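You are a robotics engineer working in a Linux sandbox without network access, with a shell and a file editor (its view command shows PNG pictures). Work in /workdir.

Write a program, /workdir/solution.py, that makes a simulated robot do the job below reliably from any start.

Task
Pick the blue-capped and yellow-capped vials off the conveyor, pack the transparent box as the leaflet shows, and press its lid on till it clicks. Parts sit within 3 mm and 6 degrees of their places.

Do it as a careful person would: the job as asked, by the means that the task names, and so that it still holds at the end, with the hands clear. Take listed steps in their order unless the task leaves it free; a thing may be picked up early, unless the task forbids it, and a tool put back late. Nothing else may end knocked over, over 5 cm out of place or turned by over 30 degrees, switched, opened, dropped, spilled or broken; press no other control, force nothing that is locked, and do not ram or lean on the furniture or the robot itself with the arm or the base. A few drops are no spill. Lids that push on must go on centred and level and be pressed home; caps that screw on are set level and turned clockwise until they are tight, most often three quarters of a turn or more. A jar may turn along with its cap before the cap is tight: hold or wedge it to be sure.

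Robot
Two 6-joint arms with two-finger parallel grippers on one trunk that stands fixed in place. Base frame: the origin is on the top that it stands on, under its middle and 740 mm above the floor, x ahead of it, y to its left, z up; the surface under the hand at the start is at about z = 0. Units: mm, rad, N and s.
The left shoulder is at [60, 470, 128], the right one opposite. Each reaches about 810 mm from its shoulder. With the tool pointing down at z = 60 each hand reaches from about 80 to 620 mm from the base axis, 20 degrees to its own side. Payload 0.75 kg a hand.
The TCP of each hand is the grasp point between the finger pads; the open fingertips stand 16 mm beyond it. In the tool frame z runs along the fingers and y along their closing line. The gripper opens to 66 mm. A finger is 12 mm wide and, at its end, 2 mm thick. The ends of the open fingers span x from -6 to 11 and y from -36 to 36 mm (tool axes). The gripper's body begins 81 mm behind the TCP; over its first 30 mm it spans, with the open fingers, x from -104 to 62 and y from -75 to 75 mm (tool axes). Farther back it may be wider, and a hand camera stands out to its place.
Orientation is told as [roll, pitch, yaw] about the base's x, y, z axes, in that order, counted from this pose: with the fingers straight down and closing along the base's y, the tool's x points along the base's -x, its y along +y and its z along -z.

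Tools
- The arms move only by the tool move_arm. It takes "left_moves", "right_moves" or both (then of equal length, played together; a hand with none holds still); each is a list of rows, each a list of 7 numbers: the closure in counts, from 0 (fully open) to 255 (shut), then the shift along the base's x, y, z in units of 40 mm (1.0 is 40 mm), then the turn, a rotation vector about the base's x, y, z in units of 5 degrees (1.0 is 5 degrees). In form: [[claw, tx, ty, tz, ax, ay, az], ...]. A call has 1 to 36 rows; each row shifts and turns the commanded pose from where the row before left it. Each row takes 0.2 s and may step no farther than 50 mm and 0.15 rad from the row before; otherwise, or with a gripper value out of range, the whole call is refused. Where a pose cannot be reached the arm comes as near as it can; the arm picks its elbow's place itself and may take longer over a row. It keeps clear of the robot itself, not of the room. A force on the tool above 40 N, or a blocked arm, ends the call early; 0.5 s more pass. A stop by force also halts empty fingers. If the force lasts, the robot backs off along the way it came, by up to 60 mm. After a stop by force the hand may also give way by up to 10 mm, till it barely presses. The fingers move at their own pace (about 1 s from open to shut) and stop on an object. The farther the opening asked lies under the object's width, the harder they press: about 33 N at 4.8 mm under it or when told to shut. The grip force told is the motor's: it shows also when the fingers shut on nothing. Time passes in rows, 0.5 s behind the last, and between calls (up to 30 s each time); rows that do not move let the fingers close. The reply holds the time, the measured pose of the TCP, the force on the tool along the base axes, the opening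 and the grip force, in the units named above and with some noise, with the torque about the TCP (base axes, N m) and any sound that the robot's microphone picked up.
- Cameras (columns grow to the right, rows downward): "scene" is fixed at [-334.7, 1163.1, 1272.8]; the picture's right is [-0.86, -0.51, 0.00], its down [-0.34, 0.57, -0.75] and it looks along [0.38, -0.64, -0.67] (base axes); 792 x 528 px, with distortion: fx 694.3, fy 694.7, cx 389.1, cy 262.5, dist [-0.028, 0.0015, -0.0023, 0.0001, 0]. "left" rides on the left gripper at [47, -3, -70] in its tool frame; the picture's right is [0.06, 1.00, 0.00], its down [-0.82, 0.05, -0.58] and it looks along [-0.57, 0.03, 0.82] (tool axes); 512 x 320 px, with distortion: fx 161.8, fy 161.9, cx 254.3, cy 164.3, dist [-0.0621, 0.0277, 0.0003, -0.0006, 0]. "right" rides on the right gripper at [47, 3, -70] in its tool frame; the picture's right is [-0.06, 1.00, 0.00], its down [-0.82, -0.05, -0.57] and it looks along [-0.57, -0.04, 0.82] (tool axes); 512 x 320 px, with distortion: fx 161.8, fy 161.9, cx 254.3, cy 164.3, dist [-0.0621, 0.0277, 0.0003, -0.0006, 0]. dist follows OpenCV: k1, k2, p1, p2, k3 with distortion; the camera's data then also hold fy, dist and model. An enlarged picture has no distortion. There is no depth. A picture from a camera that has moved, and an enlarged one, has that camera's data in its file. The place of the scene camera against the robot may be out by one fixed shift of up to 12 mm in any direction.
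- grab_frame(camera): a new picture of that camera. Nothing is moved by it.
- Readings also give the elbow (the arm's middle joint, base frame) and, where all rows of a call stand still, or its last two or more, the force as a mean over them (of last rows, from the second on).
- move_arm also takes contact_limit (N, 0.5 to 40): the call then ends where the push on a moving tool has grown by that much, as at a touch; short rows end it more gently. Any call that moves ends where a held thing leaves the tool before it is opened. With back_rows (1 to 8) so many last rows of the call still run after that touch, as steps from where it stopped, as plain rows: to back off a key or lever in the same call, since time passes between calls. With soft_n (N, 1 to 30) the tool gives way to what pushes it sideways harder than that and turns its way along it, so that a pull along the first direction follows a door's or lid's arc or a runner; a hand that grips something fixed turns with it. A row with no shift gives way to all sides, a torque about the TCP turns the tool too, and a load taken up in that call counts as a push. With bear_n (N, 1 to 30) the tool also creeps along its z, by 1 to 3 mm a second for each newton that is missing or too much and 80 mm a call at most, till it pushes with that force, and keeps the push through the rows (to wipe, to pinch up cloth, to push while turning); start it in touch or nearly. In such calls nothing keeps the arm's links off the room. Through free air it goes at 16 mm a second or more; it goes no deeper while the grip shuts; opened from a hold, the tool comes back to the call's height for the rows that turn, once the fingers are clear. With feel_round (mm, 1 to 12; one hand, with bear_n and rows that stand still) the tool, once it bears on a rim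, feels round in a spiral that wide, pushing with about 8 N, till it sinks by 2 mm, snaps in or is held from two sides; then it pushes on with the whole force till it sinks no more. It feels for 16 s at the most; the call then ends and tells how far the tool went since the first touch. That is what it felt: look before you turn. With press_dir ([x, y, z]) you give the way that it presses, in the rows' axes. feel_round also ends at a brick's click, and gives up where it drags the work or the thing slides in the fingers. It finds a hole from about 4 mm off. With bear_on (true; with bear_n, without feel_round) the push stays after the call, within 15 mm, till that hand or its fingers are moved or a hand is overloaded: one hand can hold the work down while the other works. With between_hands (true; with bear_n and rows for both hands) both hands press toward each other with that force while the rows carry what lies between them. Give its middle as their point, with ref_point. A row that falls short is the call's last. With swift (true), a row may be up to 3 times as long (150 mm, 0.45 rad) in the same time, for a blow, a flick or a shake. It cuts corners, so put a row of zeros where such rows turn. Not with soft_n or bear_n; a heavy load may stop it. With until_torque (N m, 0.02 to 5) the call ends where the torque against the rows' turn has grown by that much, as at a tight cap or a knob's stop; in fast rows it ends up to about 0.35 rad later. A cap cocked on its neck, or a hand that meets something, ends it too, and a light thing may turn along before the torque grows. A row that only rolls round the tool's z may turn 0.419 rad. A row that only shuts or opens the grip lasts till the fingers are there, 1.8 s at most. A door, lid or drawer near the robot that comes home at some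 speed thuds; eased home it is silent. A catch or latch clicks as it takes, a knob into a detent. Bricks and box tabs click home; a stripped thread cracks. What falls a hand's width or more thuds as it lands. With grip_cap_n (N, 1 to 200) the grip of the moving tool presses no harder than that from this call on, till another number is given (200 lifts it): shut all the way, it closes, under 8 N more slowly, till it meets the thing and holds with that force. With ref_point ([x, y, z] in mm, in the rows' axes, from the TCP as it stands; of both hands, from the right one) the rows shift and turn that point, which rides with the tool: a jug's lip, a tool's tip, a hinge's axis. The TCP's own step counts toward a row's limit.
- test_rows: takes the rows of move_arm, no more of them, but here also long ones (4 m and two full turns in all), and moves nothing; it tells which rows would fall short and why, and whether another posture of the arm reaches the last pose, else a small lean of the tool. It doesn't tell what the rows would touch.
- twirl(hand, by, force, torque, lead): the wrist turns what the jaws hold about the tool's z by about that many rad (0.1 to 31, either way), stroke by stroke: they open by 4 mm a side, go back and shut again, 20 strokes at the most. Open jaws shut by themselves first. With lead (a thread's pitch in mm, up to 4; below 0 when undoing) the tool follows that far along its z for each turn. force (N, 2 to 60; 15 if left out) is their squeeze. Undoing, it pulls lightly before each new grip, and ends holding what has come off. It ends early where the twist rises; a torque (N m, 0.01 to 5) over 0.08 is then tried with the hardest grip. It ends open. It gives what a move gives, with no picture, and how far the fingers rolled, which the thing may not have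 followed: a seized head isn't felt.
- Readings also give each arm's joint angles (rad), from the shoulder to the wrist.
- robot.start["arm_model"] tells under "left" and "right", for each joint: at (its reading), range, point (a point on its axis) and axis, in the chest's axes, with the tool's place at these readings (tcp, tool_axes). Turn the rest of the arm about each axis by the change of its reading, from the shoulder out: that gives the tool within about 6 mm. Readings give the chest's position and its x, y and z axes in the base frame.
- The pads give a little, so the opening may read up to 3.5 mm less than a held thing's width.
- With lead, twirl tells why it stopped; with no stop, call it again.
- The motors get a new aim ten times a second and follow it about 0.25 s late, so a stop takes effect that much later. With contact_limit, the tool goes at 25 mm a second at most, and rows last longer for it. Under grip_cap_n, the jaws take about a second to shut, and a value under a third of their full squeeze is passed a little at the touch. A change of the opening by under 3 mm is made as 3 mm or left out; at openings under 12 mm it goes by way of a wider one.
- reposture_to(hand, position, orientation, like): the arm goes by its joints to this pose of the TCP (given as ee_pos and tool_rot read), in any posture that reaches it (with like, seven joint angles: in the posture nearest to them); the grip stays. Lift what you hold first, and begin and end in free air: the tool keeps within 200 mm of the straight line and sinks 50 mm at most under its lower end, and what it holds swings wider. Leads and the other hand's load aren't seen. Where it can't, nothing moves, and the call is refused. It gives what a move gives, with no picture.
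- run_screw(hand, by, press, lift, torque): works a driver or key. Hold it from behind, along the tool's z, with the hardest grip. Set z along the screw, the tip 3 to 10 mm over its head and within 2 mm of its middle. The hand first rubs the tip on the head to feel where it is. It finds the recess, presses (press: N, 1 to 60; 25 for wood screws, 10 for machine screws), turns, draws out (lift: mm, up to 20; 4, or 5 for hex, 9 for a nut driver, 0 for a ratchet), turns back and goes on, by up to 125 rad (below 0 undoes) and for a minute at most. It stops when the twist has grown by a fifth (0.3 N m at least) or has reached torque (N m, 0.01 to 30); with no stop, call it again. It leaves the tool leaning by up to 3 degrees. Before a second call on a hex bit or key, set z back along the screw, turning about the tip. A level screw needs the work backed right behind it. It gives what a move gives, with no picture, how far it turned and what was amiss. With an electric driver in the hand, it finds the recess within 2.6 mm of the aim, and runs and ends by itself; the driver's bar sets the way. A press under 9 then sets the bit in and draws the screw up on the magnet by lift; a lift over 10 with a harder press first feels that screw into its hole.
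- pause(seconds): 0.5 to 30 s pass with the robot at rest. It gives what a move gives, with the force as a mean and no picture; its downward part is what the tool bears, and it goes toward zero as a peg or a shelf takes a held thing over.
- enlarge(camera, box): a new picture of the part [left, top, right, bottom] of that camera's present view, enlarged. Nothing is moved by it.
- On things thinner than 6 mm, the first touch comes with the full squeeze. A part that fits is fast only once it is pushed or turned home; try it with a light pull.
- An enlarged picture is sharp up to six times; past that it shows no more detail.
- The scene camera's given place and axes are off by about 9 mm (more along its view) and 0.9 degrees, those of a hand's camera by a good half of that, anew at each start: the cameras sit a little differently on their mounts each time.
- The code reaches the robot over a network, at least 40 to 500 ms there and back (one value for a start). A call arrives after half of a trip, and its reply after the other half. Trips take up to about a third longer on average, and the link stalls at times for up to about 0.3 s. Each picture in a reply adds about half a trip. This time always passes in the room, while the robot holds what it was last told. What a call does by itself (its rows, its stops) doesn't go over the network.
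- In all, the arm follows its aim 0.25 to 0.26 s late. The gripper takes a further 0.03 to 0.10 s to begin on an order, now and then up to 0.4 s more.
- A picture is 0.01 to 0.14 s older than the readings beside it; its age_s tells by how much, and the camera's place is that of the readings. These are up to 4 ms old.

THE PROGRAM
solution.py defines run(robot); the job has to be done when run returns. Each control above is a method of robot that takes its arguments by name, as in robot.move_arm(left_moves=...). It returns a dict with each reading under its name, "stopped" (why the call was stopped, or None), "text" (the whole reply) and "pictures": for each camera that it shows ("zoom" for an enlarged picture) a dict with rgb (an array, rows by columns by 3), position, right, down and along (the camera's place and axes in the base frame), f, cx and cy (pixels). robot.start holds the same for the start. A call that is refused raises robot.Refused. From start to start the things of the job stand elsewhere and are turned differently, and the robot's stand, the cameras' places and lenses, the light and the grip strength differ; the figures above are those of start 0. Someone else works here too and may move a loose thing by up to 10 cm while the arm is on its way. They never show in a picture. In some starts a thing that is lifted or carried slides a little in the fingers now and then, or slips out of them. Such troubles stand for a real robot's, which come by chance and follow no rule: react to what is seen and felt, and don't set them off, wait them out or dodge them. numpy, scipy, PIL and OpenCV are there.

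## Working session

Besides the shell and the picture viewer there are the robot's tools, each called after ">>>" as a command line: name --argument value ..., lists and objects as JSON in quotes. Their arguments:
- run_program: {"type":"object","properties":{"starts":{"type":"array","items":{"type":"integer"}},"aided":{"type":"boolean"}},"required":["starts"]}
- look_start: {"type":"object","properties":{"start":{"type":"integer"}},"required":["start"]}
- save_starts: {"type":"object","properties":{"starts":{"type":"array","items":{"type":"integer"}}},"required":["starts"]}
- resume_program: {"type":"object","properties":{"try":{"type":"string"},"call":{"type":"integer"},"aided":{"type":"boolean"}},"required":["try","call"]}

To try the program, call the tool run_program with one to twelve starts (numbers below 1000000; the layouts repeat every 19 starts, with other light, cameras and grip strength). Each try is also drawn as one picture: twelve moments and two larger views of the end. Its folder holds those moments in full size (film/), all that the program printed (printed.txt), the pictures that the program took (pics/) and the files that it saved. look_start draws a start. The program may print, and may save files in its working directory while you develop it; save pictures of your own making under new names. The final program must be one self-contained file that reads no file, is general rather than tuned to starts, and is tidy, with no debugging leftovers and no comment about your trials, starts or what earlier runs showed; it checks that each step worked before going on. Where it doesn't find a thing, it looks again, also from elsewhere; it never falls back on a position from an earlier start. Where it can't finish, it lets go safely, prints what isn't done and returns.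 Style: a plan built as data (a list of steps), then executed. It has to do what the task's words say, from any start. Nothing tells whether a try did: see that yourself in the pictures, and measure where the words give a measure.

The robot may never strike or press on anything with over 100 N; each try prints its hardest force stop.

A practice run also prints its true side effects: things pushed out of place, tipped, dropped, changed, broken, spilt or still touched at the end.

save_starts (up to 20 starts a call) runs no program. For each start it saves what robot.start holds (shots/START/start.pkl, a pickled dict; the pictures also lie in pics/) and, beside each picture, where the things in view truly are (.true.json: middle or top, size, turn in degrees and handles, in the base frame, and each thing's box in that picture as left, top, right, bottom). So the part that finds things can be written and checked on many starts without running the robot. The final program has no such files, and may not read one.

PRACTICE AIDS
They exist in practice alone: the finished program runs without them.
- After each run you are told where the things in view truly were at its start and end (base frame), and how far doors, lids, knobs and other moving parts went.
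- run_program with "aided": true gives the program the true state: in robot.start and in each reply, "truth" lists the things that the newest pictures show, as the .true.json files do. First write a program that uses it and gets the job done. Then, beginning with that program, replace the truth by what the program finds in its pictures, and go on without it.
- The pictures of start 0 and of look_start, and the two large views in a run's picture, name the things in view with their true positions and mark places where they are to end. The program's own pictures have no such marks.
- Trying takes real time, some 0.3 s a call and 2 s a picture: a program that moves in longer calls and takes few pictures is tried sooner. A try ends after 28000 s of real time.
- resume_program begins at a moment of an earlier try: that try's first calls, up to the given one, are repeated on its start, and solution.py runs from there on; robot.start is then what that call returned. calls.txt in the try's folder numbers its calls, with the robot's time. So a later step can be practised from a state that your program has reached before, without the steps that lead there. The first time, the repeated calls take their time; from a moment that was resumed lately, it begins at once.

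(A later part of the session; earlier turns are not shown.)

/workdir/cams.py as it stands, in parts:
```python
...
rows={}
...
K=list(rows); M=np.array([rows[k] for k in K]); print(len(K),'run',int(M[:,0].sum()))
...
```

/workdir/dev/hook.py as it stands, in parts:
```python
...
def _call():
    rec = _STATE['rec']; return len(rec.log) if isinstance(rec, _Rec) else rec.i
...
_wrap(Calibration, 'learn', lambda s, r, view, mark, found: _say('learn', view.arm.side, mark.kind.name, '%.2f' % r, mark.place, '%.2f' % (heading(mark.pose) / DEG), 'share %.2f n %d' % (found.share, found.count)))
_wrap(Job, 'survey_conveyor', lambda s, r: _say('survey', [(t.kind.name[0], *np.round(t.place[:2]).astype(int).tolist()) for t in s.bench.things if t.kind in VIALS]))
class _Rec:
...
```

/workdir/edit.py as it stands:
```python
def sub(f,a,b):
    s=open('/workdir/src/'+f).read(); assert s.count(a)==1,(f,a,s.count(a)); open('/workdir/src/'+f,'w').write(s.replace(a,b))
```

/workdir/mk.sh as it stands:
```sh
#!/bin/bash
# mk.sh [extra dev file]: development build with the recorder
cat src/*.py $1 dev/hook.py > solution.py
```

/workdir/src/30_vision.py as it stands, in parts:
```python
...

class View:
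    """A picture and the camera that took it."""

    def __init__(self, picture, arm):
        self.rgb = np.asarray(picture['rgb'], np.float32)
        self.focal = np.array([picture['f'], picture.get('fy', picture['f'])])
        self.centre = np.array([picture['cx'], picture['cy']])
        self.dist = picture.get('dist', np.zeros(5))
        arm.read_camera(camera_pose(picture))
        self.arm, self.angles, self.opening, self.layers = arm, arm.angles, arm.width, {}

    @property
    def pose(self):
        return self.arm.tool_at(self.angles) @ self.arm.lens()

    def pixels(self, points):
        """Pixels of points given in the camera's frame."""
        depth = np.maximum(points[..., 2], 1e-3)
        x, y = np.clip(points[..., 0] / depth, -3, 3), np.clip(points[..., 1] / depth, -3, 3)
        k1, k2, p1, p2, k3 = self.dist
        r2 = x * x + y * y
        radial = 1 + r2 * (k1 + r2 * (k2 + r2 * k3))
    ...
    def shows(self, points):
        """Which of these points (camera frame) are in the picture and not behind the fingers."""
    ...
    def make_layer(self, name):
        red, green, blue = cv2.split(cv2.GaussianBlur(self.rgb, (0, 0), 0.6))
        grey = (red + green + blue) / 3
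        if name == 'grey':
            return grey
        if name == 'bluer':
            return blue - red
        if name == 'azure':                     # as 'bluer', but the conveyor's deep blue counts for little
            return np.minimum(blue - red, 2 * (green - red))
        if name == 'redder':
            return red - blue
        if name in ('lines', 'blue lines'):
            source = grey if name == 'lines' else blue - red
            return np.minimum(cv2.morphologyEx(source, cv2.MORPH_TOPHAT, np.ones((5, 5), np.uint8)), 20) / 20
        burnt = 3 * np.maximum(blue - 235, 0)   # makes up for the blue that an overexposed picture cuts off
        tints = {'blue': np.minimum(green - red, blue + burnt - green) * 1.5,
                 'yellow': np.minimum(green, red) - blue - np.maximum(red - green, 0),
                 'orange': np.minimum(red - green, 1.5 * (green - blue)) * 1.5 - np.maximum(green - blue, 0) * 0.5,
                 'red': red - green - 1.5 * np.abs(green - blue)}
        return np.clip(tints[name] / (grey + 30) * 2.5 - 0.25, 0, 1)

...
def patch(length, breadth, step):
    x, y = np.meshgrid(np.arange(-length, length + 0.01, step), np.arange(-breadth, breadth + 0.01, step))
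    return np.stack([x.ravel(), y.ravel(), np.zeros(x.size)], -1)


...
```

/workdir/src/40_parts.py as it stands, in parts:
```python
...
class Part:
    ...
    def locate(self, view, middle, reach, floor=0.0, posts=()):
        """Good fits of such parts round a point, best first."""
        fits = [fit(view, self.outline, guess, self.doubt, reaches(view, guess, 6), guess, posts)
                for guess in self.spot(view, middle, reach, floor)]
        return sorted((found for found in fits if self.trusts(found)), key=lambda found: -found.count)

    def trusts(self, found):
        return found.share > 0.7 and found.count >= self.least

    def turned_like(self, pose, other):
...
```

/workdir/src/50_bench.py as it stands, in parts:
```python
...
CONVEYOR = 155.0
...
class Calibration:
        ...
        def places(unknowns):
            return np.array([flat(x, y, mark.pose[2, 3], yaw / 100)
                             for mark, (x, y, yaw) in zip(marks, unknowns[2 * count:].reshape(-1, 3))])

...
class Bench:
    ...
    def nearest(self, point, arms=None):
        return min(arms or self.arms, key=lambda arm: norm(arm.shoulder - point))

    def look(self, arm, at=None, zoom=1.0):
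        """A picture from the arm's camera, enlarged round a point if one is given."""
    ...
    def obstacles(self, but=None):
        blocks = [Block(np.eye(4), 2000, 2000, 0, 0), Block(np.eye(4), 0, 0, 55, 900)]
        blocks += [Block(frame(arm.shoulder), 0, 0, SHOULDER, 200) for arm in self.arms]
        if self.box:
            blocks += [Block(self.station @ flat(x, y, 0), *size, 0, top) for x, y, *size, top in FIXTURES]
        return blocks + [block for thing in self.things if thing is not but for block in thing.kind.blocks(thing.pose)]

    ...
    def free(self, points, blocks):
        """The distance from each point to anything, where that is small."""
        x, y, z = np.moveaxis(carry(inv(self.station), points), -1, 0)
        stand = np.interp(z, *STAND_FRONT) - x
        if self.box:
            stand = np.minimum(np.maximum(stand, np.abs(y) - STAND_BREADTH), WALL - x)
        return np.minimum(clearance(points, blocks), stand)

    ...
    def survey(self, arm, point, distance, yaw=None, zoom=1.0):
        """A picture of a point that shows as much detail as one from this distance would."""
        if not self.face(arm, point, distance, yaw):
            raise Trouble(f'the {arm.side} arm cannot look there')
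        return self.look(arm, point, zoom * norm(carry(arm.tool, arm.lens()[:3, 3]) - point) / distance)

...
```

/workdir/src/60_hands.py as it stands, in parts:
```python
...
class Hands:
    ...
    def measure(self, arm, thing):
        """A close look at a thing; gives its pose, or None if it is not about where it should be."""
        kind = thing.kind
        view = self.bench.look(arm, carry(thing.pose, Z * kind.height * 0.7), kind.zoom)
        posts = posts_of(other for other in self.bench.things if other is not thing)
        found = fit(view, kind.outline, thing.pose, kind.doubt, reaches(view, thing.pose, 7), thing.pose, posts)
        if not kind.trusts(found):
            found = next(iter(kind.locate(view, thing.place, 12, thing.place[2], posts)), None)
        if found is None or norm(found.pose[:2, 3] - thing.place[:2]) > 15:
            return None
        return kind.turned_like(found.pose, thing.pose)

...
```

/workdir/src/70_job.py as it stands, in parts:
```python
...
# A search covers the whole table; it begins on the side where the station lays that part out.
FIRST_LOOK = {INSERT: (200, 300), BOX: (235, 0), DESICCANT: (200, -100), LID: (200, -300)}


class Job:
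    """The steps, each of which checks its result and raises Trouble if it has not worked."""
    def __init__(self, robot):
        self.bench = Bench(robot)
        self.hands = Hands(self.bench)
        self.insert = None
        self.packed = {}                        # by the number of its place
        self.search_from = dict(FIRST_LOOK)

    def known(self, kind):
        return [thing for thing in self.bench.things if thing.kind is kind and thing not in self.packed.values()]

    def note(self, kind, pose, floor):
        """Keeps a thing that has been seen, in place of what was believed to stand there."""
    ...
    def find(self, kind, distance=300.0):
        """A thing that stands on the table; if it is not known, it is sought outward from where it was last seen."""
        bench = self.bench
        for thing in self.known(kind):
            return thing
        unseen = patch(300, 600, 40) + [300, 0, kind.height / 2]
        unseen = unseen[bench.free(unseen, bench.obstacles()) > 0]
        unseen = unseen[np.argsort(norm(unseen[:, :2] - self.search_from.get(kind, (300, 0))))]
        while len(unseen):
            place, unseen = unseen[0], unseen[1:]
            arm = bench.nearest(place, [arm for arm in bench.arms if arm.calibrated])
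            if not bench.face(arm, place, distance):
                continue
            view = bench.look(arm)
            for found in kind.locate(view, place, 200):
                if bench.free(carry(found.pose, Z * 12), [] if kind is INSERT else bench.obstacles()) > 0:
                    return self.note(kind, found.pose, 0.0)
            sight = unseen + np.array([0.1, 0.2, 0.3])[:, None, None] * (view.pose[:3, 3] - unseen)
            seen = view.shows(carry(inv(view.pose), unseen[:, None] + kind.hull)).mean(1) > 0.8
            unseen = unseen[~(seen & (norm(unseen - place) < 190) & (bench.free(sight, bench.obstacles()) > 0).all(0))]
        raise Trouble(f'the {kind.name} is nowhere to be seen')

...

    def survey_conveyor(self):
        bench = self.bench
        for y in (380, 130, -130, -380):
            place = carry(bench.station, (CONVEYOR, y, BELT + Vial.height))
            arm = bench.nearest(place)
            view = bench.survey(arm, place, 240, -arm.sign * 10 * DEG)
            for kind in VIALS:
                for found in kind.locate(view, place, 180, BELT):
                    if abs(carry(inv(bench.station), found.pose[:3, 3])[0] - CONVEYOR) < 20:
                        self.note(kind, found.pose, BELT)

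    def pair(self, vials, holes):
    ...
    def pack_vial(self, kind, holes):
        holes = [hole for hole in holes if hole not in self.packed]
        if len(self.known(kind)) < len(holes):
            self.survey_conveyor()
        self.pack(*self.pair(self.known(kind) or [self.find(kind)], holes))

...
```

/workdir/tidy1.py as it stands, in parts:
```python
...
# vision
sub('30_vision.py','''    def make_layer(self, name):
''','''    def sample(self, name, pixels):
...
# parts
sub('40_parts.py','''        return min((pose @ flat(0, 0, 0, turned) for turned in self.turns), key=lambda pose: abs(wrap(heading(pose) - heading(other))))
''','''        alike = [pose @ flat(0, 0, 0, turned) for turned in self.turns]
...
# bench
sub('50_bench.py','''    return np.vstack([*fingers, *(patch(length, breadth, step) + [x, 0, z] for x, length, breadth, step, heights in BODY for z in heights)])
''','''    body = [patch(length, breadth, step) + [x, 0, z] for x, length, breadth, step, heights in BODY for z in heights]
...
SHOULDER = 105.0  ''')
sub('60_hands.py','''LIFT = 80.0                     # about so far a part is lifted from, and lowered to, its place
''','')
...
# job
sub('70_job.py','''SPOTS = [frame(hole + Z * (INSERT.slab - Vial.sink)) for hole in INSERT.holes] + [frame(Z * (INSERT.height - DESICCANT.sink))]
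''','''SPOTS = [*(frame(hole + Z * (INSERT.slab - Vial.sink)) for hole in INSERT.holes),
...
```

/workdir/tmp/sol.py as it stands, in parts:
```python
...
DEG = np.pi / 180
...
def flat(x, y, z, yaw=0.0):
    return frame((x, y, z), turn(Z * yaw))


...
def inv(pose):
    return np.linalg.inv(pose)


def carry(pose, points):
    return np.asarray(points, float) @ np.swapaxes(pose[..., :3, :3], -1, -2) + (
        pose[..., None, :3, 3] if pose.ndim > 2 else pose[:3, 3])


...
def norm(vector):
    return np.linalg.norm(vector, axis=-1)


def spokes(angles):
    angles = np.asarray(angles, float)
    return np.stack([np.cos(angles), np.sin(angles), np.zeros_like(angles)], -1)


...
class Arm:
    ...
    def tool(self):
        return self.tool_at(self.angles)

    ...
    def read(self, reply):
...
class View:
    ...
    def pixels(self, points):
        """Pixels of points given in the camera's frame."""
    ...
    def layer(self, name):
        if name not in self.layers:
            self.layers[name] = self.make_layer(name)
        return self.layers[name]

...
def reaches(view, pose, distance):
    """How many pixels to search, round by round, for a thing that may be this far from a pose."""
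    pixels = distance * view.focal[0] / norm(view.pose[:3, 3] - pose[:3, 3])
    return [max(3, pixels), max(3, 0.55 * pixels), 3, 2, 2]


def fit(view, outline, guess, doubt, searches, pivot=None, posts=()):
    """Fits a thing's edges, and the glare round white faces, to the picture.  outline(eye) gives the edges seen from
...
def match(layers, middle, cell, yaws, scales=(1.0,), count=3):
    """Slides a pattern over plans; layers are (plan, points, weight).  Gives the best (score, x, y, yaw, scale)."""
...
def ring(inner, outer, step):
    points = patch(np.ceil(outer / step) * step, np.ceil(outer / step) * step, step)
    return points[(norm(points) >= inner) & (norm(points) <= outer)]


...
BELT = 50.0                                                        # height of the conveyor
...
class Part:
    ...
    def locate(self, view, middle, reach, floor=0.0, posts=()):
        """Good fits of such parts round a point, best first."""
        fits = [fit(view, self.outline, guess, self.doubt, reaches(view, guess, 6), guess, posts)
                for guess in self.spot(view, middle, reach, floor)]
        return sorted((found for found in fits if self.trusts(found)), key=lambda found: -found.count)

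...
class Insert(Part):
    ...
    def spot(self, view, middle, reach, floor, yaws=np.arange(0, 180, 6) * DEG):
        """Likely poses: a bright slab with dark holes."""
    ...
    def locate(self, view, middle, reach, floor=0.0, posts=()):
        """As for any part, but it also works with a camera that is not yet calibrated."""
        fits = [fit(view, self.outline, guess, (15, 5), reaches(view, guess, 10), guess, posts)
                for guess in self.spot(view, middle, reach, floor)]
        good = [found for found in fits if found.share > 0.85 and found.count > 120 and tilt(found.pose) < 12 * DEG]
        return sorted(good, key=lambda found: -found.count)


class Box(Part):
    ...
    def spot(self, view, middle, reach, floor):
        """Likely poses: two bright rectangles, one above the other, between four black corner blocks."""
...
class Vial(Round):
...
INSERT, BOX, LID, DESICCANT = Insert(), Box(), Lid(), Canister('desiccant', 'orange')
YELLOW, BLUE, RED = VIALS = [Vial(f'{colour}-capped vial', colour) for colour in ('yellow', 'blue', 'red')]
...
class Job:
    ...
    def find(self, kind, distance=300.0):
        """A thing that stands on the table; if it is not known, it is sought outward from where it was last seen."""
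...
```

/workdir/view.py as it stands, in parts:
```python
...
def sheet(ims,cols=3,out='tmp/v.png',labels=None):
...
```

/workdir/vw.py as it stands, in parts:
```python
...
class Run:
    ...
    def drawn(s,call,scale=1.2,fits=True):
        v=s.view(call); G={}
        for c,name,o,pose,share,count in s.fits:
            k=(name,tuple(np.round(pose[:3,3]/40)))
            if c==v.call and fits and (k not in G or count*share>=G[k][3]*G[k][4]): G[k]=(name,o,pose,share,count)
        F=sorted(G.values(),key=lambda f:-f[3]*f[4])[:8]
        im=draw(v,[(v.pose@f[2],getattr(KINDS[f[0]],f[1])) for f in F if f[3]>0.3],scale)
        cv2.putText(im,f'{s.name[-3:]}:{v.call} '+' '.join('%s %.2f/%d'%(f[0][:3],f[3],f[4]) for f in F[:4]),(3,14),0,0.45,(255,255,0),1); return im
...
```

View /workdir/tmp/v.png

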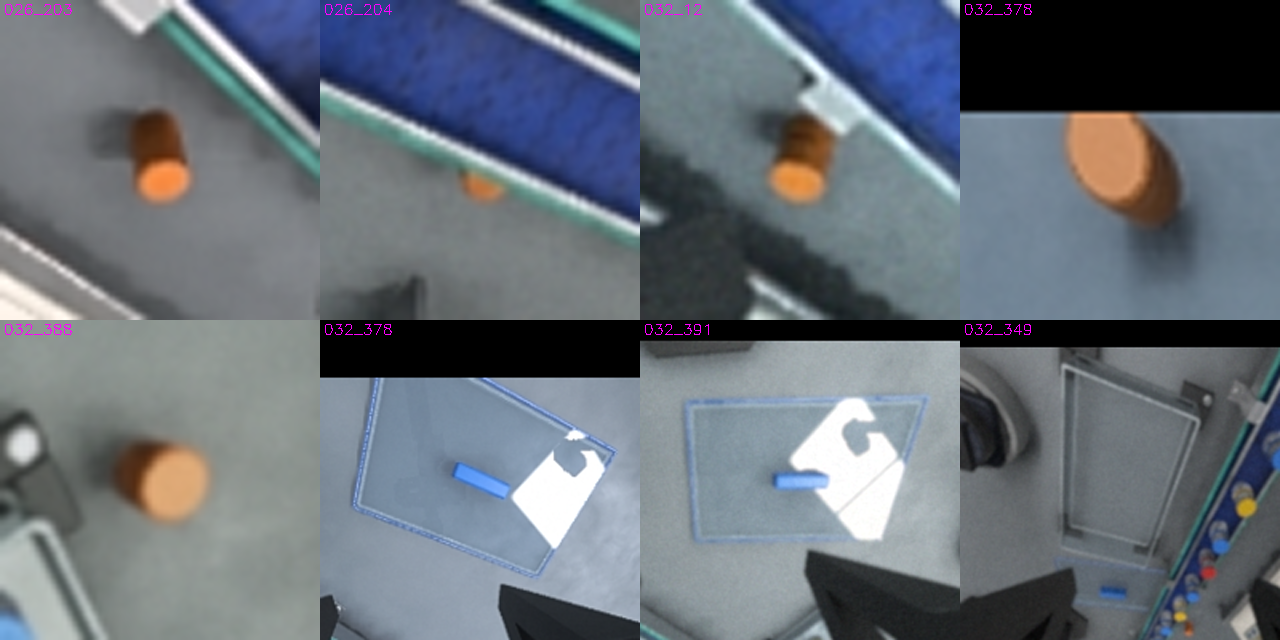

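```bash
cd /workdir && python - <<'EOF'
from edit import sub
sub('30_vision.py',"""        burnt = 3 * np.maximum(blue - 235, 0)   # makes up for the blue that an overexposed picture cuts off
        tints = {'blue': np.minimum(green - red, blue + burnt - green) * 1.5,
                 'yellow': np.minimum(green, red) - blue - np.maximum(red - green, 0),
                 'orange': np.minimum(red - green, 1.5 * (green - blue)) * 1.5 - np.maximum(green - blue, 0) * 0.5,
""","""        tints = {'blue': np.minimum(green - red, unclipped(blue) - green) * 1.5,
                 'yellow': np.minimum(green, red) - blue - np.maximum(red - green, 0),
                 'orange': (np.minimum(unclipped(red) - green, 1.5 * (green - blue)) * 1.5
                            - np.maximum(green - blue, 0) * 0.5),
""")
sub('30_vision.py',"""class View:
""","""def unclipped(channel):
    \"\"\"A colour channel, with an allowance for what an overexposed picture cuts off.\"\"\"
    return channel + 2 * np.maximum(channel - 235, 0)


class View:
""")
sub('50_bench.py',"""    @property
    def station(self):
""","""    def make_out(self, view, kind, middle, reach, floor, plausible):
        \"\"\"The plausible poses of such things in the newest picture; small ones that are in doubt are enlarged.\"\"\"
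        fits = kind.locate(view, middle, reach, floor)
        for guess in filter(plausible, kind.spot(view, middle, reach, floor) if isinstance(kind, Round) else []):
            if all(norm(found.pose[:2, 3] - guess[:2, 3]) > 15 for found in fits):
                enlarged = self.look(view.arm, carry(guess, Z * kind.height * 0.7), 3.0)
                fits += kind.locate(enlarged, guess[:3, 3], 6, floor)[:1]
        return [found.pose for found in fits if plausible(found.pose)]

    @property
    def station(self):
""")
sub('70_job.py',"""FIRST_LOOK = {INSERT: (200, 300), BOX: (235, 0), DESICCANT: (200, -100), LID: (200, -300)}
""","""FIRST_LOOK = {INSERT: (200, 300), BOX: (235, 0), DESICCANT: (200, -100), LID: (200, -300)}
# The ways to go along the conveyor, taken in turn while a vial is missing: number of views, distance, inward yaw.
SURVEYS = [(4, 240, 10 * DEG), (7, 180, 45 * DEG), (8, 180, -25 * DEG)]
""")
sub('70_job.py',"""        self.search_from = dict(FIRST_LOOK)
""","""        self.search_from = dict(FIRST_LOOK)
        self.misses = 0                         # searches in a row that have found nothing
""")
sub('70_job.py',"""        \"\"\"A thing that stands on the table; if it is not known, it is sought outward from where it was last seen.\"\"\"
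        bench = self.bench
        for thing in self.known(kind):
            return thing
        unseen = patch(300, 600, 40) + [300, 0, kind.height / 2]
        unseen = unseen[bench.free(unseen, bench.obstacles()) > 0]
        unseen = unseen[np.argsort(norm(unseen[:, :2] - self.search_from.get(kind, (300, 0))))]
""","""        \"\"\"A thing that stands on the table; if it is not known, it is sought outward from where it was last seen.
        A search that follows a vain one looks from other and more places.\"\"\"
        def plausible(pose):
            sight = np.linspace(carry(pose, Z * kind.height), view.pose[:3, 3], 20)
            return (bench.free(carry(pose, Z * 12), [] if kind is INSERT else bench.obstacles()) > 0
                    and bench.free(sight, []).min() > -8)

        bench = self.bench
        for thing in self.known(kind):
            return thing
        aside, covered = (100 * spokes(self.misses * 120 * DEG), 130) if self.misses else (0, 190)
        unseen = patch(300, 600, 40) + [300, 0, kind.height / 2]
        unseen = unseen[bench.free(unseen, bench.obstacles()) > 0]
        unseen = unseen[np.argsort(norm((unseen - aside)[:, :2] - self.search_from.get(kind, (300, 0))))]
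""")
sub('70_job.py',"""            for found in kind.locate(view, place, 200):
                if bench.free(carry(found.pose, Z * 12), [] if kind is INSERT else bench.obstacles()) > 0:
                    return self.note(kind, found.pose, 0.0)
            sight = unseen + np.array([0.1, 0.2, 0.3])[:, None, None] * (view.pose[:3, 3] - unseen)
            seen = view.shows(carry(inv(view.pose), unseen[:, None] + kind.hull)).mean(1) > 0.8
            unseen = unseen[~(seen & (norm(unseen - place) < 190) & (bench.free(sight, bench.obstacles()) > 0).all(0))]
        raise""","""            for pose in bench.make_out(view, kind, place, 200, 0.0, plausible):
                self.misses = 0
                return self.note(kind, pose, 0.0)
            sights = unseen + np.array([0.1, 0.2, 0.3])[:, None, None] * (view.pose[:3, 3] - unseen)
            seen = view.shows(carry(inv(view.pose), unseen[:, None] + kind.hull)).mean(1) > 0.8
            seen &= (bench.free(sights, bench.obstacles()) > 0).all(0) & (norm(unseen - place) < covered)
            unseen = unseen[~seen]
        self.misses += 1
        raise""")
sub('70_job.py',"""    def survey_conveyor(self):
        bench = self.bench
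        for y in (380, 130, -130, -380):
            place = carry(bench.station, (CONVEYOR, y, BELT + Vial.height))
            arm = bench.nearest(place)
            view = bench.survey(arm, place, 240, -arm.sign * 10 * DEG)
            for kind in VIALS:
                for found in kind.locate(view, place, 180, BELT):
                    if abs(carry(inv(bench.station), found.pose[:3, 3])[0] - CONVEYOR) < 20:
                        self.note(kind, found.pose, BELT)
""","""    def survey_conveyor(self, count, distance, yaw):
        def on_belt(pose):
            return abs(carry(inv(bench.station), pose[:3, 3])[0] - CONVEYOR) < 20

        bench = self.bench
        for y in np.linspace(380, -380, count):
            place = carry(bench.station, (CONVEYOR, y, BELT + Vial.height))
            arm = bench.nearest(place)
            view = bench.survey(arm, place, distance, -arm.sign * yaw)
            for kind in VIALS:
                for pose in bench.make_out(view, kind, place, 0.75 * distance, BELT, on_belt):
                    self.note(kind, pose, BELT)
""")
sub('70_job.py',"""        holes = [hole for hole in holes if hole not in self.packed]
        if len(self.known(kind)) < len(holes):
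            self.survey_conveyor()
""","""        for survey in SURVEYS:
            if len(self.known(YELLOW)) + len(self.known(BLUE)) + len(self.packed) < len(INSERT.holes):
                self.survey_conveyor(*survey)
        holes = [hole for hole in holes if hole not in self.packed]
""")
EOF
sed -i "s/_wrap(Job, 'survey_conveyor', lambda s, r: /_wrap(Job, 'survey_conveyor', lambda s, r, *a: /" dev/hook.py; awk 'length>120' src/*.py; cat src/*.py | python -c "import sys,ast;ast.parse(sys.stdin.read())"; cat mkres.py
```

```text
# mkres.py run step [experiment file]: build a solution that resumes at that step
import sys,pickle,base64,zlib,subprocess
ck=pickle.load(open(f'/workdir/runs/{sys.argv[1]}/ck.pkl','rb')); k=int(sys.argv[2]); call,blob=ck[k]
open('/workdir/tmp/res.py','w').write((open(sys.argv[3]).read() if len(sys.argv)>3 else '')+f'\nRESUME = ({k}, {base64.b64encode(zlib.compress(blob))!r})\n')
subprocess.run(['/workdir/mk.sh','tmp/res.py']); print('resume at call',call)
```

```bash
cd /workdir && cat > tmp/exp_sv.py <<'EOF'
def EXPERIMENT(job):
    b = job.bench
    for s in SURVEYS:
        b.things = [t for t in b.things if t.kind not in VIALS]
        n = _call(); job.survey_conveyor(*s)
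        print(s[:2], [len(job.known(k)) for k in VIALS], 'calls', _call() - n, sorted((int(t.place[1]), int(t.place[0])) for t in b.things if t.kind in VIALS))
    for kind in (DESICCANT, LID):
        for m in (0, 1, 2):
            b.things = [t for t in b.things if t.kind is not kind]; job.search_from = dict(FIRST_LOOK); job.misses = m
            n = _call(); print(kind.name, m, job.find(kind).place, 'calls', _call() - n)
EOF
python mkres.py 034_start506 4 tmp/exp_sv.py
```

```text
resume at call 94
```

>>> resume_program --try "034_start506" --call 94

```text
start 506: the program ran to its end; ended at 468 s after 136 calls; force stops 0; side effects: none; picture: runs/035_start506/film.png
truly, at the start (base frame, mm): vial insert middle [274.0, 366.0, 19.0], turned -179.0 degrees; blue-capped sample vial middle [440.0, 397.0, 74.0], turned 173.0 degrees; blue-capped sample vial middle [428.0, 511.0, 74.0], turned -13.0 degrees; yellow-capped solvent vial middle [426.0, 315.0, 74.0], turned -135.0 degrees; blue-capped sample vial middle [425.0, 266.0, 74.0], turned 143.0 degrees; blue-capped sample vial middle [424.0, 205.0, 74.0], turned -52.0 degrees; yellow-capped solvent vial middle [429.0, 133.0, 74.0], turned -91.0 degrees; blue-capped sample vial middle [430.0, 90.0, 74.0], turned -82.0 degrees; blue-capped sample vial middle [434.0, -46.0, 74.0], turned -117.0 degrees; yellow-capped solvent vial middle [439.0, -363.0, 74.0], turned -120.0 degrees; blue-capped sample vial middle [429.0, -152.0, 74.0], turned -92.0 degrees; yellow-capped solvent vial middle [428.0, -287.0, 74.0], turned -125.0 degrees; desiccant canister middle [522.0, -36.0, 16.0], turned 13.0 degrees; transparent lid middle [206.0, -254.0, 16.0], turned -166.0 degrees; red-capped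 sample vial middle [434.0, 16.0, 74.0], turned -134.0 degrees; large transparent box middle [275.0, 75.0, 31.0], turned -90.0 degrees
truly, at the end (base frame, mm): vial insert middle [275.0, 76.0, 23.0], turned 90.0 degrees; blue-capped sample vial middle [440.0, 397.0, 74.0], turned 173.0 degrees; blue-capped sample vial middle [428.0, 511.0, 74.0], turned -13.0 degrees; yellow-capped solvent vial middle [426.0, 315.0, 74.0], turned -135.0 degrees; blue-capped sample vial middle [425.0, 266.0, 74.0], turned 143.0 degrees; blue-capped sample vial middle [424.0, 205.0, 74.0], turned -52.0 degrees; yellow-capped solvent vial middle [429.0, 133.0, 74.0], turned -91.0 degrees; blue-capped sample vial middle [430.0, 90.0, 74.0], turned -82.0 degrees; blue-capped sample vial middle [434.0, -46.0, 74.0], turned -117.0 degrees; yellow-capped solvent vial middle [439.0, -363.0, 74.0], turned -120.0 degrees; blue-capped sample vial middle [429.0, -152.0, 74.0], turned -92.0 degrees; blue-capped sample vial middle [427.0, -225.0, 74.0], turned -108.0 degrees; yellow-capped solvent vial middle [428.0, -287.0, 74.0], turned -125.0 degrees; desiccant canister middle [522.0, -36.0, 16.0], turned 13.0 degrees; transparent lid middle [206.0, -254.0, 16.0], turned -166.0 degrees
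(4, 240) [4, 7, 1] calls 11 [(-363, 435), (-286, 425), (-224, 423), (-151, 425), (-46, 431), (16, 431), (90, 427), (131, 426), (204, 421), (265, 422), (315, 423), (510, 426)]
(7, 180) [4, 8, 1] calls 18 [(-363, 435), (-286, 424), (-224, 423), (-151, 426), (-45, 431), (17, 431), (88, 427), (131, 426), (203, 421), (265, 422), (314, 422), (396, 437), (510, 426)]
(8, 180) [4, 8, 1] calls 22 [(-364, 435), (-287, 424), (-225, 423), (-151, 426), (-46, 431), (17, 431), (89, 427), (132, 426), (204, 421), (265, 422), (315, 423), (395, 437), (510, 426)]
desiccant 0 [516.87 -39.06   0.  ] calls 14
desiccant 1 [518.5  -38.23   0.  ] calls 28
desiccant 2 [519.6  -36.21   0.  ] calls 35
lid 0 [ 202.51 -253.6     0.  ] calls 2
lid 1 [ 202.62 -254.61    0.  ] calls 2
lid 2 [ 203.33 -253.85    0.  ] calls 4
real 225 s, cpu 26 s, calls 136, pictures 63
```

```bash
cd /workdir && python - <<'EOF'
from sv import *
R=Run('035_506')
cs=sorted(R.views)[:8]; print(cs,[R.view(c).focal[0] for c in cs])
for c,name,o,pose,share,count in R.fits:
    if c<=cs[6] and name.startswith('blue'): print(c,(R.views[c]['pose']@pose)[:3,3],'%.2f'%share,count)
v=R.view(cs[0]); p=np.array([429,455,98.]); k=BLUE
plan=np.multiply(*v.plan('blue',p,205,97,2.0))
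print(np.array(match([(plan, ring(0, k.width / 2 - 2.5, 2), 1.0), (plan, ring(16, 20, 2), -0.7)],p,2.0,[0.0],count=12))[:,:3])
x,y=np.round(v.pixels(carry(inv(v.pose),[438,396,97.]))).astype(int); print(v.rgb[y,x],v.layer('blue')[y,x])
sheet([R.drawn(c,1.2) for c in cs[:4]],2)
EOF
```

```text
[3, 4, 6, 9, 11, 14, 16, 18] [np.float64(161.8), np.float64(469.8), np.float64(161.8), np.float64(161.8), np.float64(161.8), np.float64(161.8), np.float64(161.8), np.float64(161.8)]
3 [426.07 510.34  51.21] 0.55 68
3 [437.68 395.57  50.88] 0.50 66
6 [422.35 265.31  51.21] 0.58 77
6 [426.8   88.44  49.46] 0.82 107
6 [421.38 204.16  50.55] 0.56 71
9 [431.1 -46.7  49.2] 0.79 103
9 [427.03  90.96  49.84] 0.89 121
9 [ 424.07 -225.9    49.13] 0.88 120
9 [ 425.9  -152.82   49.37] 0.86 112
11 [ 423.97 -224.27   50.14] 0.65 86
11 [ 425.97 -151.36   50.24] 0.89 121
14 [426.24 510.57  51.15] 0.70 86
14 [437.4  395.87  50.99] 0.67 88
16 [437.4  396.38  49.9 ] 0.72 92
16 [422.03 265.26  50.64] 0.68 79
[[  0.92 421.   265.  ]
 [  0.85 427.   513.  ]
 [  0.84 439.   397.  ]
 [  0.31 433.   351.  ]
 [  0.28 433.   475.  ]
 [  0.19 435.   297.  ]
 [  0.16 403.   305.  ]
 [  0.13 439.   323.  ]
 [  0.04 323.   255.  ]
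 [  0.03 393.   509.  ]
 [  0.01 499.   501.  ]
 [  0.01 463.   513.  ]]
[100. 203. 255.] 1.0
```

View /workdir/tmp/v.png

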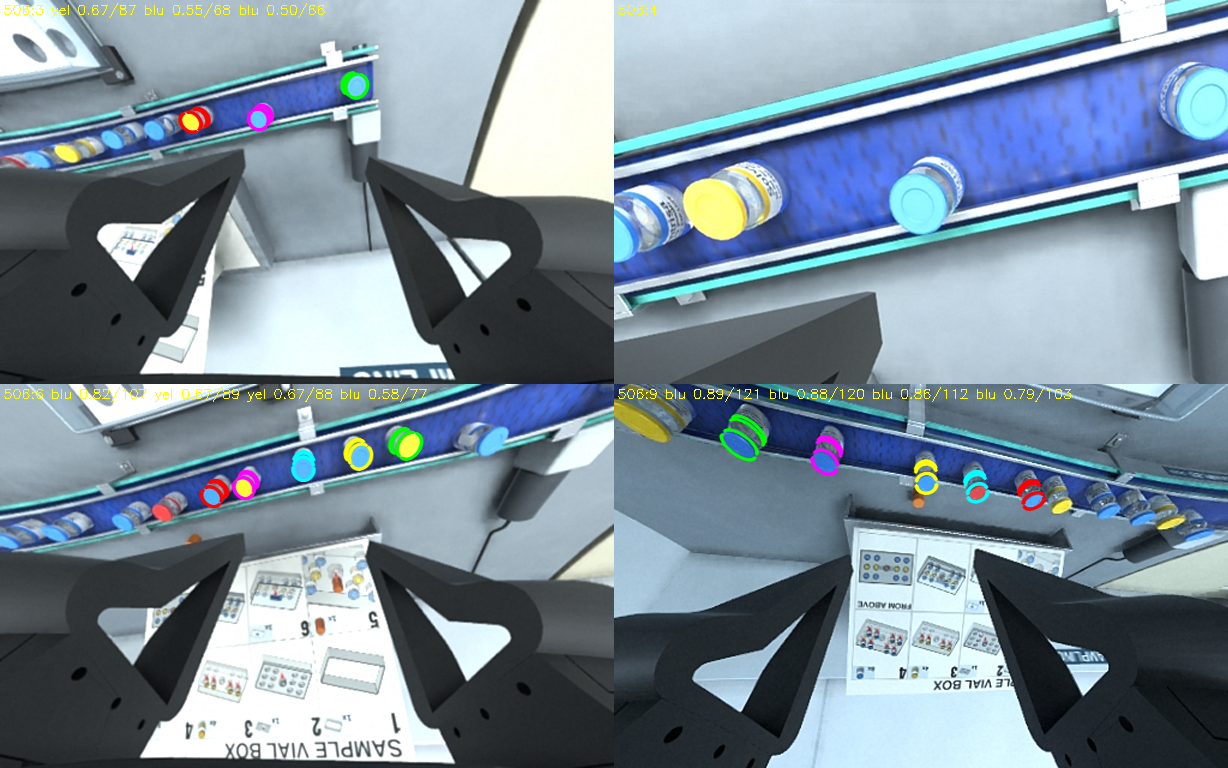

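```bash
cd /workdir && python - <<'EOF'
from sv import *
R=Run('035_506')
v=R.view(4); p=np.array([439,397,50.]); k=BLUE
plan=np.multiply(*v.plan('blue',p,31,97,2.0))
print(np.array(match([(plan, ring(0, k.width / 2 - 2.5, 2), 1.0), (plan, ring(16, 20, 2), -0.7)],p,2.0,[0.0],count=12))[:,:3])
x,y=np.round(v.pixels(carry(inv(v.pose),[438,396,97.]))).astype(int); print(v.rgb[y,x],v.layer('blue')[y,x])
g=flat(439,397,50); f=fit(v,k.outline,g,k.doubt,reaches(v,g,6),g); print(f.pose[:3,3],f.share,f.count)
x,y=np.round(v.pixels(carry(inv(v.pose),[426,510,97.]))).astype(int); print(v.rgb[y,x],v.layer('blue')[y,x])
EOF
```

```text
[[  0.37 419.   373.  ]
 [  0.31 439.   399.  ]
 [  0.27 421.   421.  ]
 [ -0.   471.   419.  ]
 [ -0.   471.   365.  ]
 [ -0.   471.   381.  ]]
[146. 251. 255.] 0.42787677
[438.24 396.19  52.09] 0.6742424242424242 89
[162. 255. 255.] 0.3401938
```

```bash
cd /workdir && python - <<'EOF'
from edit import sub
sub('30_vision.py',"channel + 2 * np.maximum(channel - 235, 0)","channel + 2.5 * np.maximum(channel - 235, 0)")
sub('40_parts.py',"""        fits = [fit(view, self.outline, guess, self.doubt, reaches(view, guess, 6), guess, posts)
                for guess in self.spot(view, middle, reach, floor)]
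        return sorted((found for found in fits if self.trusts(found)), key=lambda found: -found.count)

    def trusts(self, found):
        return found.share > 0.7 and found.count >= self.least
""","""        fits = [self.refine(view, guess, posts) for guess in self.spot(view, middle, reach, floor)]
        return sorted(filter(self.trusts, fits), key=lambda found: -found.count)

    def refine(self, view, guess, posts=(), off=6):
        \"\"\"The fit of such a part that lies about so far off a pose at most.\"\"\"
        return fit(view, self.outline, guess, self.doubt, reaches(view, guess, off), guess, posts)

    def trusts(self, found):
        return found.share > 0.7 and found.count >= self.least
""")
sub('60_hands.py',"""        found = fit(view, kind.outline, thing.pose, kind.doubt, reaches(view, thing.pose, 7), thing.pose, posts)
""","""        found = kind.refine(view, thing.pose, posts, 7)
""")
sub('50_bench.py',"""                enlarged = self.look(view.arm, carry(guess, Z * kind.height * 0.7), 3.0)
                fits += kind.locate(enlarged, guess[:3, 3], 6, floor)[:1]
        return [found.pose for found in fits if plausible(found.pose)]
""","""                found = kind.refine(self.look(view.arm, carry(guess, Z * kind.height * 0.7), 3.0), guess)
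                fits += [found] if kind.trusts(found) else []
        return [found.pose for found in fits if plausible(found.pose)]
""")
EOF
awk 'length>120' src/*.py; ./mk.sh
cat > sv5.py <<'EOF'
# could a fit on an empty stretch of belt or rail be trusted?  (zoomed views over the conveyor)
from sv import *
def job(d):
    R=Run(d.split('/')[-2]); out=[]; rng=np.random.default_rng(0)
    cs=[c for c,r in R.views.items() if r['load'] is None and r['tool'][2,3]<190 and r['tool'][2,3]>100 and any(n=='box' for n,p in r['things'])]
    for c in cs[::3]:
        v=R.view(c)
        if v.focal[0]<250: continue
        cx=[t for t in v.things if t.kind is BOX][0].place[0]+155
        if abs(v.arm.tool[0,3]-cx)>50: continue
        for _ in range(12):
            g=flat(cx+rng.uniform(-20,20),v.arm.tool[1,3]+rng.uniform(-60,60),BELT); f=BLUE.refine(v,g)
            near=min([norm(t.place[:2]-f.pose[:2,3]) for t in v.things if t.kind is BLUE]+[99])
            if near>8: out.append((f.share,f.count,near,R.name,c))
    return out
if __name__=='__main__':
    ds=sorted(d for r in ('026','032') for d in glob.glob(f'/workdir/runs/{r}_*/views.pkl') if '026_start208' not in d)
    with Pool(2) as p: O=sum(p.map(job,ds),[])
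    print(len(O)); [print(o) for o in sorted([o for o in O if o[1]>=25],reverse=True)[:10]]
EOF
export OMP_NUM_THREADS=1 OPENBLAS_NUM_THREADS=1; time python sv5.py
```

```text
1038
(np.float64(0.34065934065934067), 31, np.float64(41.95105597621314), '026_start210', 247)
(np.float64(0.3046875), 39, np.float64(8.577885397909586), '032_start388', 320)
(np.float64(0.3010752688172043), 28, np.float64(11.47499292109642), '026_start209', 151)
(np.float64(0.25757575757575757), 34, np.float64(15.871952795002887), '032_start208', 225)
(np.float64(0.25757575757575757), 34, np.float64(15.682700427559249), '032_start208', 225)
(np.float64(0.25), 32, np.float64(9.333665785190513), '026_start203', 348)
(np.float64(0.2413793103448276), 28, np.float64(21.812750156229995), '032_start371', 342)
(np.float64(0.23484848484848486), 31, np.float64(12.150597972434547), '026_start209', 229)
(np.float64(0.2222222222222222), 28, np.float64(12.301117357399741), '032_start320', 220)
(np.float64(0.2222222222222222), 28, np.float64(12.2076203976504), '032_start320', 220)
real	0m20.302s
user	0m35.405s
sys	0m0.764s
```

```bash
cd /workdir && cat cams.py; ls shots | wc -l
```

```text
from devlib import *
import os
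def metrics(p):
    im=np.float32(p['rgb']); g=im.mean(2)
    top=im[:130]; gt=g[:130]
    fing=np.r_[g[235:300,:25].ravel(),g[235:300,-25:].ravel()]
    hp=g-cv2.GaussianBlur(g,(0,0),1.5); noise=1.48*np.median(np.abs(hp[:130]))
    # sharpness on the fingers' outer edge
    G=np.hypot(cv2.Sobel(g,cv2.CV_32F,1,0),cv2.Sobel(g,cv2.CV_32F,0,1)); g2=cv2.GaussianBlur(g,(0,0),2); G2=np.hypot(cv2.Sobel(g2,cv2.CV_32F,1,0),cv2.Sobel(g2,cv2.CV_32F,0,1))
    m=(G2>np.percentile(G2,97)); sharp=np.percentile(G[m],80)/np.percentile(G2[m],80)
    sat=im.max(2)-im.min(2); k=(g>60)&(g<240); rb=np.median(np.log((im[...,0]+1)/(im[...,2]+1))[k]); gm=np.median(np.log((im[...,1]+1)**2/(im[...,0]+1)/(im[...,2]+1))[k])/2
    return np.median(gt),g.mean(),np.median(fing),(g>250).mean()*100,noise,sharp,rb*100,gm*100
rows={}
for d in sorted(glob.glob('/workdir/runs/*/rec.pkl')):
    n=int(d.split('/')[-2].split('start')[1])
    if (n,'l') in rows: continue
    st=pickle.load(open(d,'rb'))[0]
    if st['time']>0: continue
    st=unpack(st)
    for s in ('left','right'): rows[n,s[0]]=(1,*metrics(st['pictures'][s]))
for d in glob.glob('/workdir/shots/*'):
    n=int(d.split('/')[-1])
    if (n,'l') in rows: continue
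    st=load(n)
    for s in ('left','right'): rows[n,s[0]]=(0,*metrics(st['pictures'][s]))
K=list(rows); M=np.array([rows[k] for k in K]); print(len(K),'run',int(M[:,0].sum()))
for j,name in enumerate('table mean finger clip noise sharp red-blue green'.split(),1):
    o=np.argsort(M[:,j]); f=lambda i:'%d%s%s %.2f'%(*K[i],'*' if M[i,0] else '',M[i,j])
    print('%-8s'%name,'med %.2f'%np.median(M[:,j]),'| low',', '.join(f(i) for i in o[:6]),'| high',', '.join(f(i) for i in o[::-1][:6]))
print(np.array(rows[208,'l']),np.array(rows[208,'r']))
119
```

>>> save_starts --starts '[506,520,521,522,523,524,525,526,527,528,529,530,531,532,533,534,535,536,537,538]'

```text
shots/506: start.pkl, pics/000_scene.true.json, pics/000_right.true.json, pics/000_left.true.json
shots/520: start.pkl, pics/000_scene.true.json, pics/000_right.true.json, pics/000_left.true.json
shots/521: start.pkl, pics/000_scene.true.json, pics/000_right.true.json, pics/000_left.true.json
shots/522: start.pkl, pics/000_scene.true.json, pics/000_right.true.json, pics/000_left.true.json
shots/523: start.pkl, pics/000_scene.true.json, pics/000_right.true.json, pics/000_left.true.json
shots/524: start.pkl, pics/000_scene.true.json, pics/000_right.true.json, pics/000_left.true.json
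shots/525: start.pkl, pics/000_scene.true.json, pics/000_right.true.json, pics/000_left.true.json
shots/526: start.pkl, pics/000_scene.true.json, pics/000_right.true.json, pics/000_left.true.json
shots/527: start.pkl, pics/000_scene.true.json, pics/000_right.true.json, pics/000_left.true.json
shots/528: start.pkl, pics/000_scene.true.json, pics/000_right.true.json, pics/000_left.true.json
shots/529: start.pkl, pics/000_scene.true.json, pics/000_right.true.json, pics/000_left.true.json
shots/530: start.pkl, pics/000_scene.true.json, pics/000_right.true.json, pics/000_left.true.json
shots/531: start.pkl, pics/000_scene.true.json, pics/000_right.true.json, pics/000_left.true.json
shots/532: start.pkl, pics/000_scene.true.json, pics/000_right.true.json, pics/000_left.true.json
shots/533: start.pkl, pics/000_scene.true.json, pics/000_right.true.json, pics/000_left.true.json
shots/534: start.pkl, pics/000_scene.true.json, pics/000_right.true.json, pics/000_left.true.json
shots/535: start.pkl, pics/000_scene.true.json, pics/000_right.true.json, pics/000_left.true.json
shots/536: start.pkl, pics/000_scene.true.json, pics/000_right.true.json, pics/000_left.true.json
shots/537: start.pkl, pics/000_scene.true.json, pics/000_right.true.json, pics/000_left.true.json
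shots/538: start.pkl, pics/000_scene.true.json, pics/000_right.true.json, pics/000_left.true.json
```

>>> save_starts --starts '[539,540,541,542,543,544,545,546,547,548,549,550,551,552,553,554,555,556,557,558]'

```text
shots/539: start.pkl, pics/000_scene.true.json, pics/000_right.true.json, pics/000_left.true.json
shots/540: start.pkl, pics/000_scene.true.json, pics/000_right.true.json, pics/000_left.true.json
shots/541: start.pkl, pics/000_scene.true.json, pics/000_right.true.json, pics/000_left.true.json
shots/542: start.pkl, pics/000_scene.true.json, pics/000_right.true.json, pics/000_left.true.json
shots/543: start.pkl, pics/000_scene.true.json, pics/000_right.true.json, pics/000_left.true.json
shots/544: start.pkl, pics/000_scene.true.json, pics/000_right.true.json, pics/000_left.true.json
shots/545: start.pkl, pics/000_scene.true.json, pics/000_right.true.json, pics/000_left.true.json
shots/546: start.pkl, pics/000_scene.true.json, pics/000_right.true.json, pics/000_left.true.json
shots/547: start.pkl, pics/000_scene.true.json, pics/000_right.true.json, pics/000_left.true.json
shots/548: start.pkl, pics/000_scene.true.json, pics/000_right.true.json, pics/000_left.true.json
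shots/549: start.pkl, pics/000_scene.true.json, pics/000_right.true.json, pics/000_left.true.json
shots/550: start.pkl, pics/000_scene.true.json, pics/000_right.true.json, pics/000_left.true.json
shots/551: start.pkl, pics/000_scene.true.json, pics/000_right.true.json, pics/000_left.true.json
shots/552: start.pkl, pics/000_scene.true.json, pics/000_right.true.json, pics/000_left.true.json
shots/553: start.pkl, pics/000_scene.true.json, pics/000_right.true.json, pics/000_left.true.json
shots/554: start.pkl, pics/000_scene.true.json, pics/000_right.true.json, pics/000_left.true.json
shots/555: start.pkl, pics/000_scene.true.json, pics/000_right.true.json, pics/000_left.true.json
shots/556: start.pkl, pics/000_scene.true.json, pics/000_right.true.json, pics/000_left.true.json
shots/557: start.pkl, pics/000_scene.true.json, pics/000_right.true.json, pics/000_left.true.json
shots/558: start.pkl, pics/000_scene.true.json, pics/000_right.true.json, pics/000_left.true.json
```

>>> save_starts --starts '[559,560,561,562,563,564,565,566,567,568,569,570,571,572,573,574,575,576,577,578]'

```text
shots/559: start.pkl, pics/000_scene.true.json, pics/000_right.true.json, pics/000_left.true.json
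shots/560: start.pkl, pics/000_scene.true.json, pics/000_right.true.json, pics/000_left.true.json
shots/561: start.pkl, pics/000_scene.true.json, pics/000_right.true.json, pics/000_left.true.json
shots/562: start.pkl, pics/000_scene.true.json, pics/000_right.true.json, pics/000_left.true.json
shots/563: start.pkl, pics/000_scene.true.json, pics/000_right.true.json, pics/000_left.true.json
shots/564: start.pkl, pics/000_scene.true.json, pics/000_right.true.json, pics/000_left.true.json
shots/565: start.pkl, pics/000_scene.true.json, pics/000_right.true.json, pics/000_left.true.json
shots/566: start.pkl, pics/000_scene.true.json, pics/000_right.true.json, pics/000_left.true.json
shots/567: start.pkl, pics/000_scene.true.json, pics/000_right.true.json, pics/000_left.true.json
shots/568: start.pkl, pics/000_scene.true.json, pics/000_right.true.json, pics/000_left.true.json
shots/569: start.pkl, pics/000_scene.true.json, pics/000_right.true.json, pics/000_left.true.json
shots/570: start.pkl, pics/000_scene.true.json, pics/000_right.true.json, pics/000_left.true.json
shots/571: start.pkl, pics/000_scene.true.json, pics/000_right.true.json, pics/000_left.true.json
shots/572: start.pkl, pics/000_scene.true.json, pics/000_right.true.json, pics/000_left.true.json
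shots/573: start.pkl, pics/000_scene.true.json, pics/000_right.true.json, pics/000_left.true.json
shots/574: start.pkl, pics/000_scene.true.json, pics/000_right.true.json, pics/000_left.true.json
shots/575: start.pkl, pics/000_scene.true.json, pics/000_right.true.json, pics/000_left.true.json
shots/576: start.pkl, pics/000_scene.true.json, pics/000_right.true.json, pics/000_left.true.json
shots/577: start.pkl, pics/000_scene.true.json, pics/000_right.true.json, pics/000_left.true.json
shots/578: start.pkl, pics/000_scene.true.json, pics/000_right.true.json, pics/000_left.true.json
```

```bash
cd /workdir && python cams.py; python - <<'EOF'
exec(open('cams.py').read().split("for j,name")[0])
print(np.array(rows[506,'l']))
U=[i for i,k in enumerate(K) if not M[i,0]]
for j,name in ((1,'table'),(2,'mean'),(4,'clip'),(5,'noise'),(6,'sharp'),(7,'rb'),(8,'g')):
    o=sorted(U,key=lambda i:M[i,j]); f=lambda i:'%d%s %.2f'%(*K[i],M[i,j])
    print(name,'low',[f(i) for i in o[:3]],'high',[f(i) for i in o[::-1][:5]])
EOF
```

```text
452 run 140
table    med 124.00 | low 539r 85.00, 10l 86.67, 349l* 87.00, 560r 87.00, 520l 87.33, 124l* 90.00 | high 550l 202.00, 506l* 191.33, 554r 183.00, 208l* 175.67, 567r 174.67, 388l* 170.33
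mean     med 108.50 | low 521l 80.51, 560r 80.72, 10l 82.01, 520l 82.27, 331l* 82.46, 382l 84.91 | high 550l 159.59, 554r 150.46, 506l* 146.66, 388l* 145.37, 208l* 145.16, 567r 140.73
finger   med 44.17 | low 382l 20.33, 338l 21.67, 320l* 24.33, 520l 25.33, 573l 25.67, 378l* 26.00 | high 1r 227.33, 316r 224.00, 530r 216.33, 155r* 212.67, 552l 208.83, 388l* 207.67
clip     med 0.00 | low 566l 0.00, 18r* 0.00, 11l* 0.00, 108l* 0.00, 109l* 0.00, 110l* 0.00 | high 550l 14.20, 506l* 14.13, 388l* 11.12, 104r* 9.94, 554r 9.56, 312l 9.55
noise    med 1.71 | low 575r 0.66, 327l 0.79, 355r 0.79, 360l 0.80, 358r 0.81, 328r 0.82 | high 371r* 3.93, 352l* 3.86, 538r 3.68, 329r 3.61, 200r* 3.55, 539r 3.48
sharp    med 2.15 | low 391r* 1.67, 342r 1.68, 365r 1.68, 116r* 1.69, 201r* 1.70, 534r 1.71 | high 7l* 2.72, 310r 2.69, 318r 2.61, 549l 2.61, 102r* 2.61, 342l 2.60
red-blue med -11.26 | low 398r* -33.05, 8l* -30.59, 506r* -30.49, 520l -30.27, 541r -29.82, 327r -29.25 | high 113r* 11.05, 553r 5.72, 111r* 5.41, 351l 4.08, 524l 2.78, 553l 2.60
green    med 2.95 | low 8l* -2.44, 369r -0.86, 396r -0.35, 333r* -0.30, 382r -0.25, 112l* -0.22 | high 568r 6.59, 565r 6.44, 337l 6.43, 301l 6.20, 320r* 6.05, 564l 6.00
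[  1.   175.67 145.16  75.33   8.02   1.07   2.   -12.04   3.64] [  1.   131.   118.3  195.17   2.     2.11   2.08 -12.9    3.1 ]
452 run 140
[  1.   191.33 146.66  53.    14.13   1.28   2.16 -16.58   2.19]
table low ['539r 85.00', '10l 86.67', '560r 87.00'] high ['550l 202.00', '554r 183.00', '567r 174.67', '550r 170.33', '569l 163.00']
mean low ['521l 80.51', '560r 80.72', '10l 82.01'] high ['550l 159.59', '554r 150.46', '567r 140.73', '550r 138.79', '350l 137.45']
clip low ['3l 0.00', '3r 0.00', '555l 0.00'] high ['550l 14.20', '554r 9.56', '312l 9.55', '567r 8.65', '377r 7.59']
noise low ['575r 0.66', '327l 0.79', '355r 0.79'] high ['538r 3.68', '329r 3.61', '539r 3.48', '310l 3.37', '561r 3.32']
sharp low ['342r 1.68', '365r 1.68', '534r 1.71'] high ['310r 2.69', '318r 2.61', '549l 2.61', '342l 2.60', '394r 2.59']
rb low ['520l -30.27', '541r -29.82', '327r -29.25'] high ['553r 5.72', '351l 4.08', '524l 2.78', '553l 2.60', '300l 2.58']
g low ['369r -0.86', '396r -0.35', '382r -0.25'] high ['568r 6.59', '565r 6.44', '337l 6.43', '301l 6.20', '564l 6.00']
```

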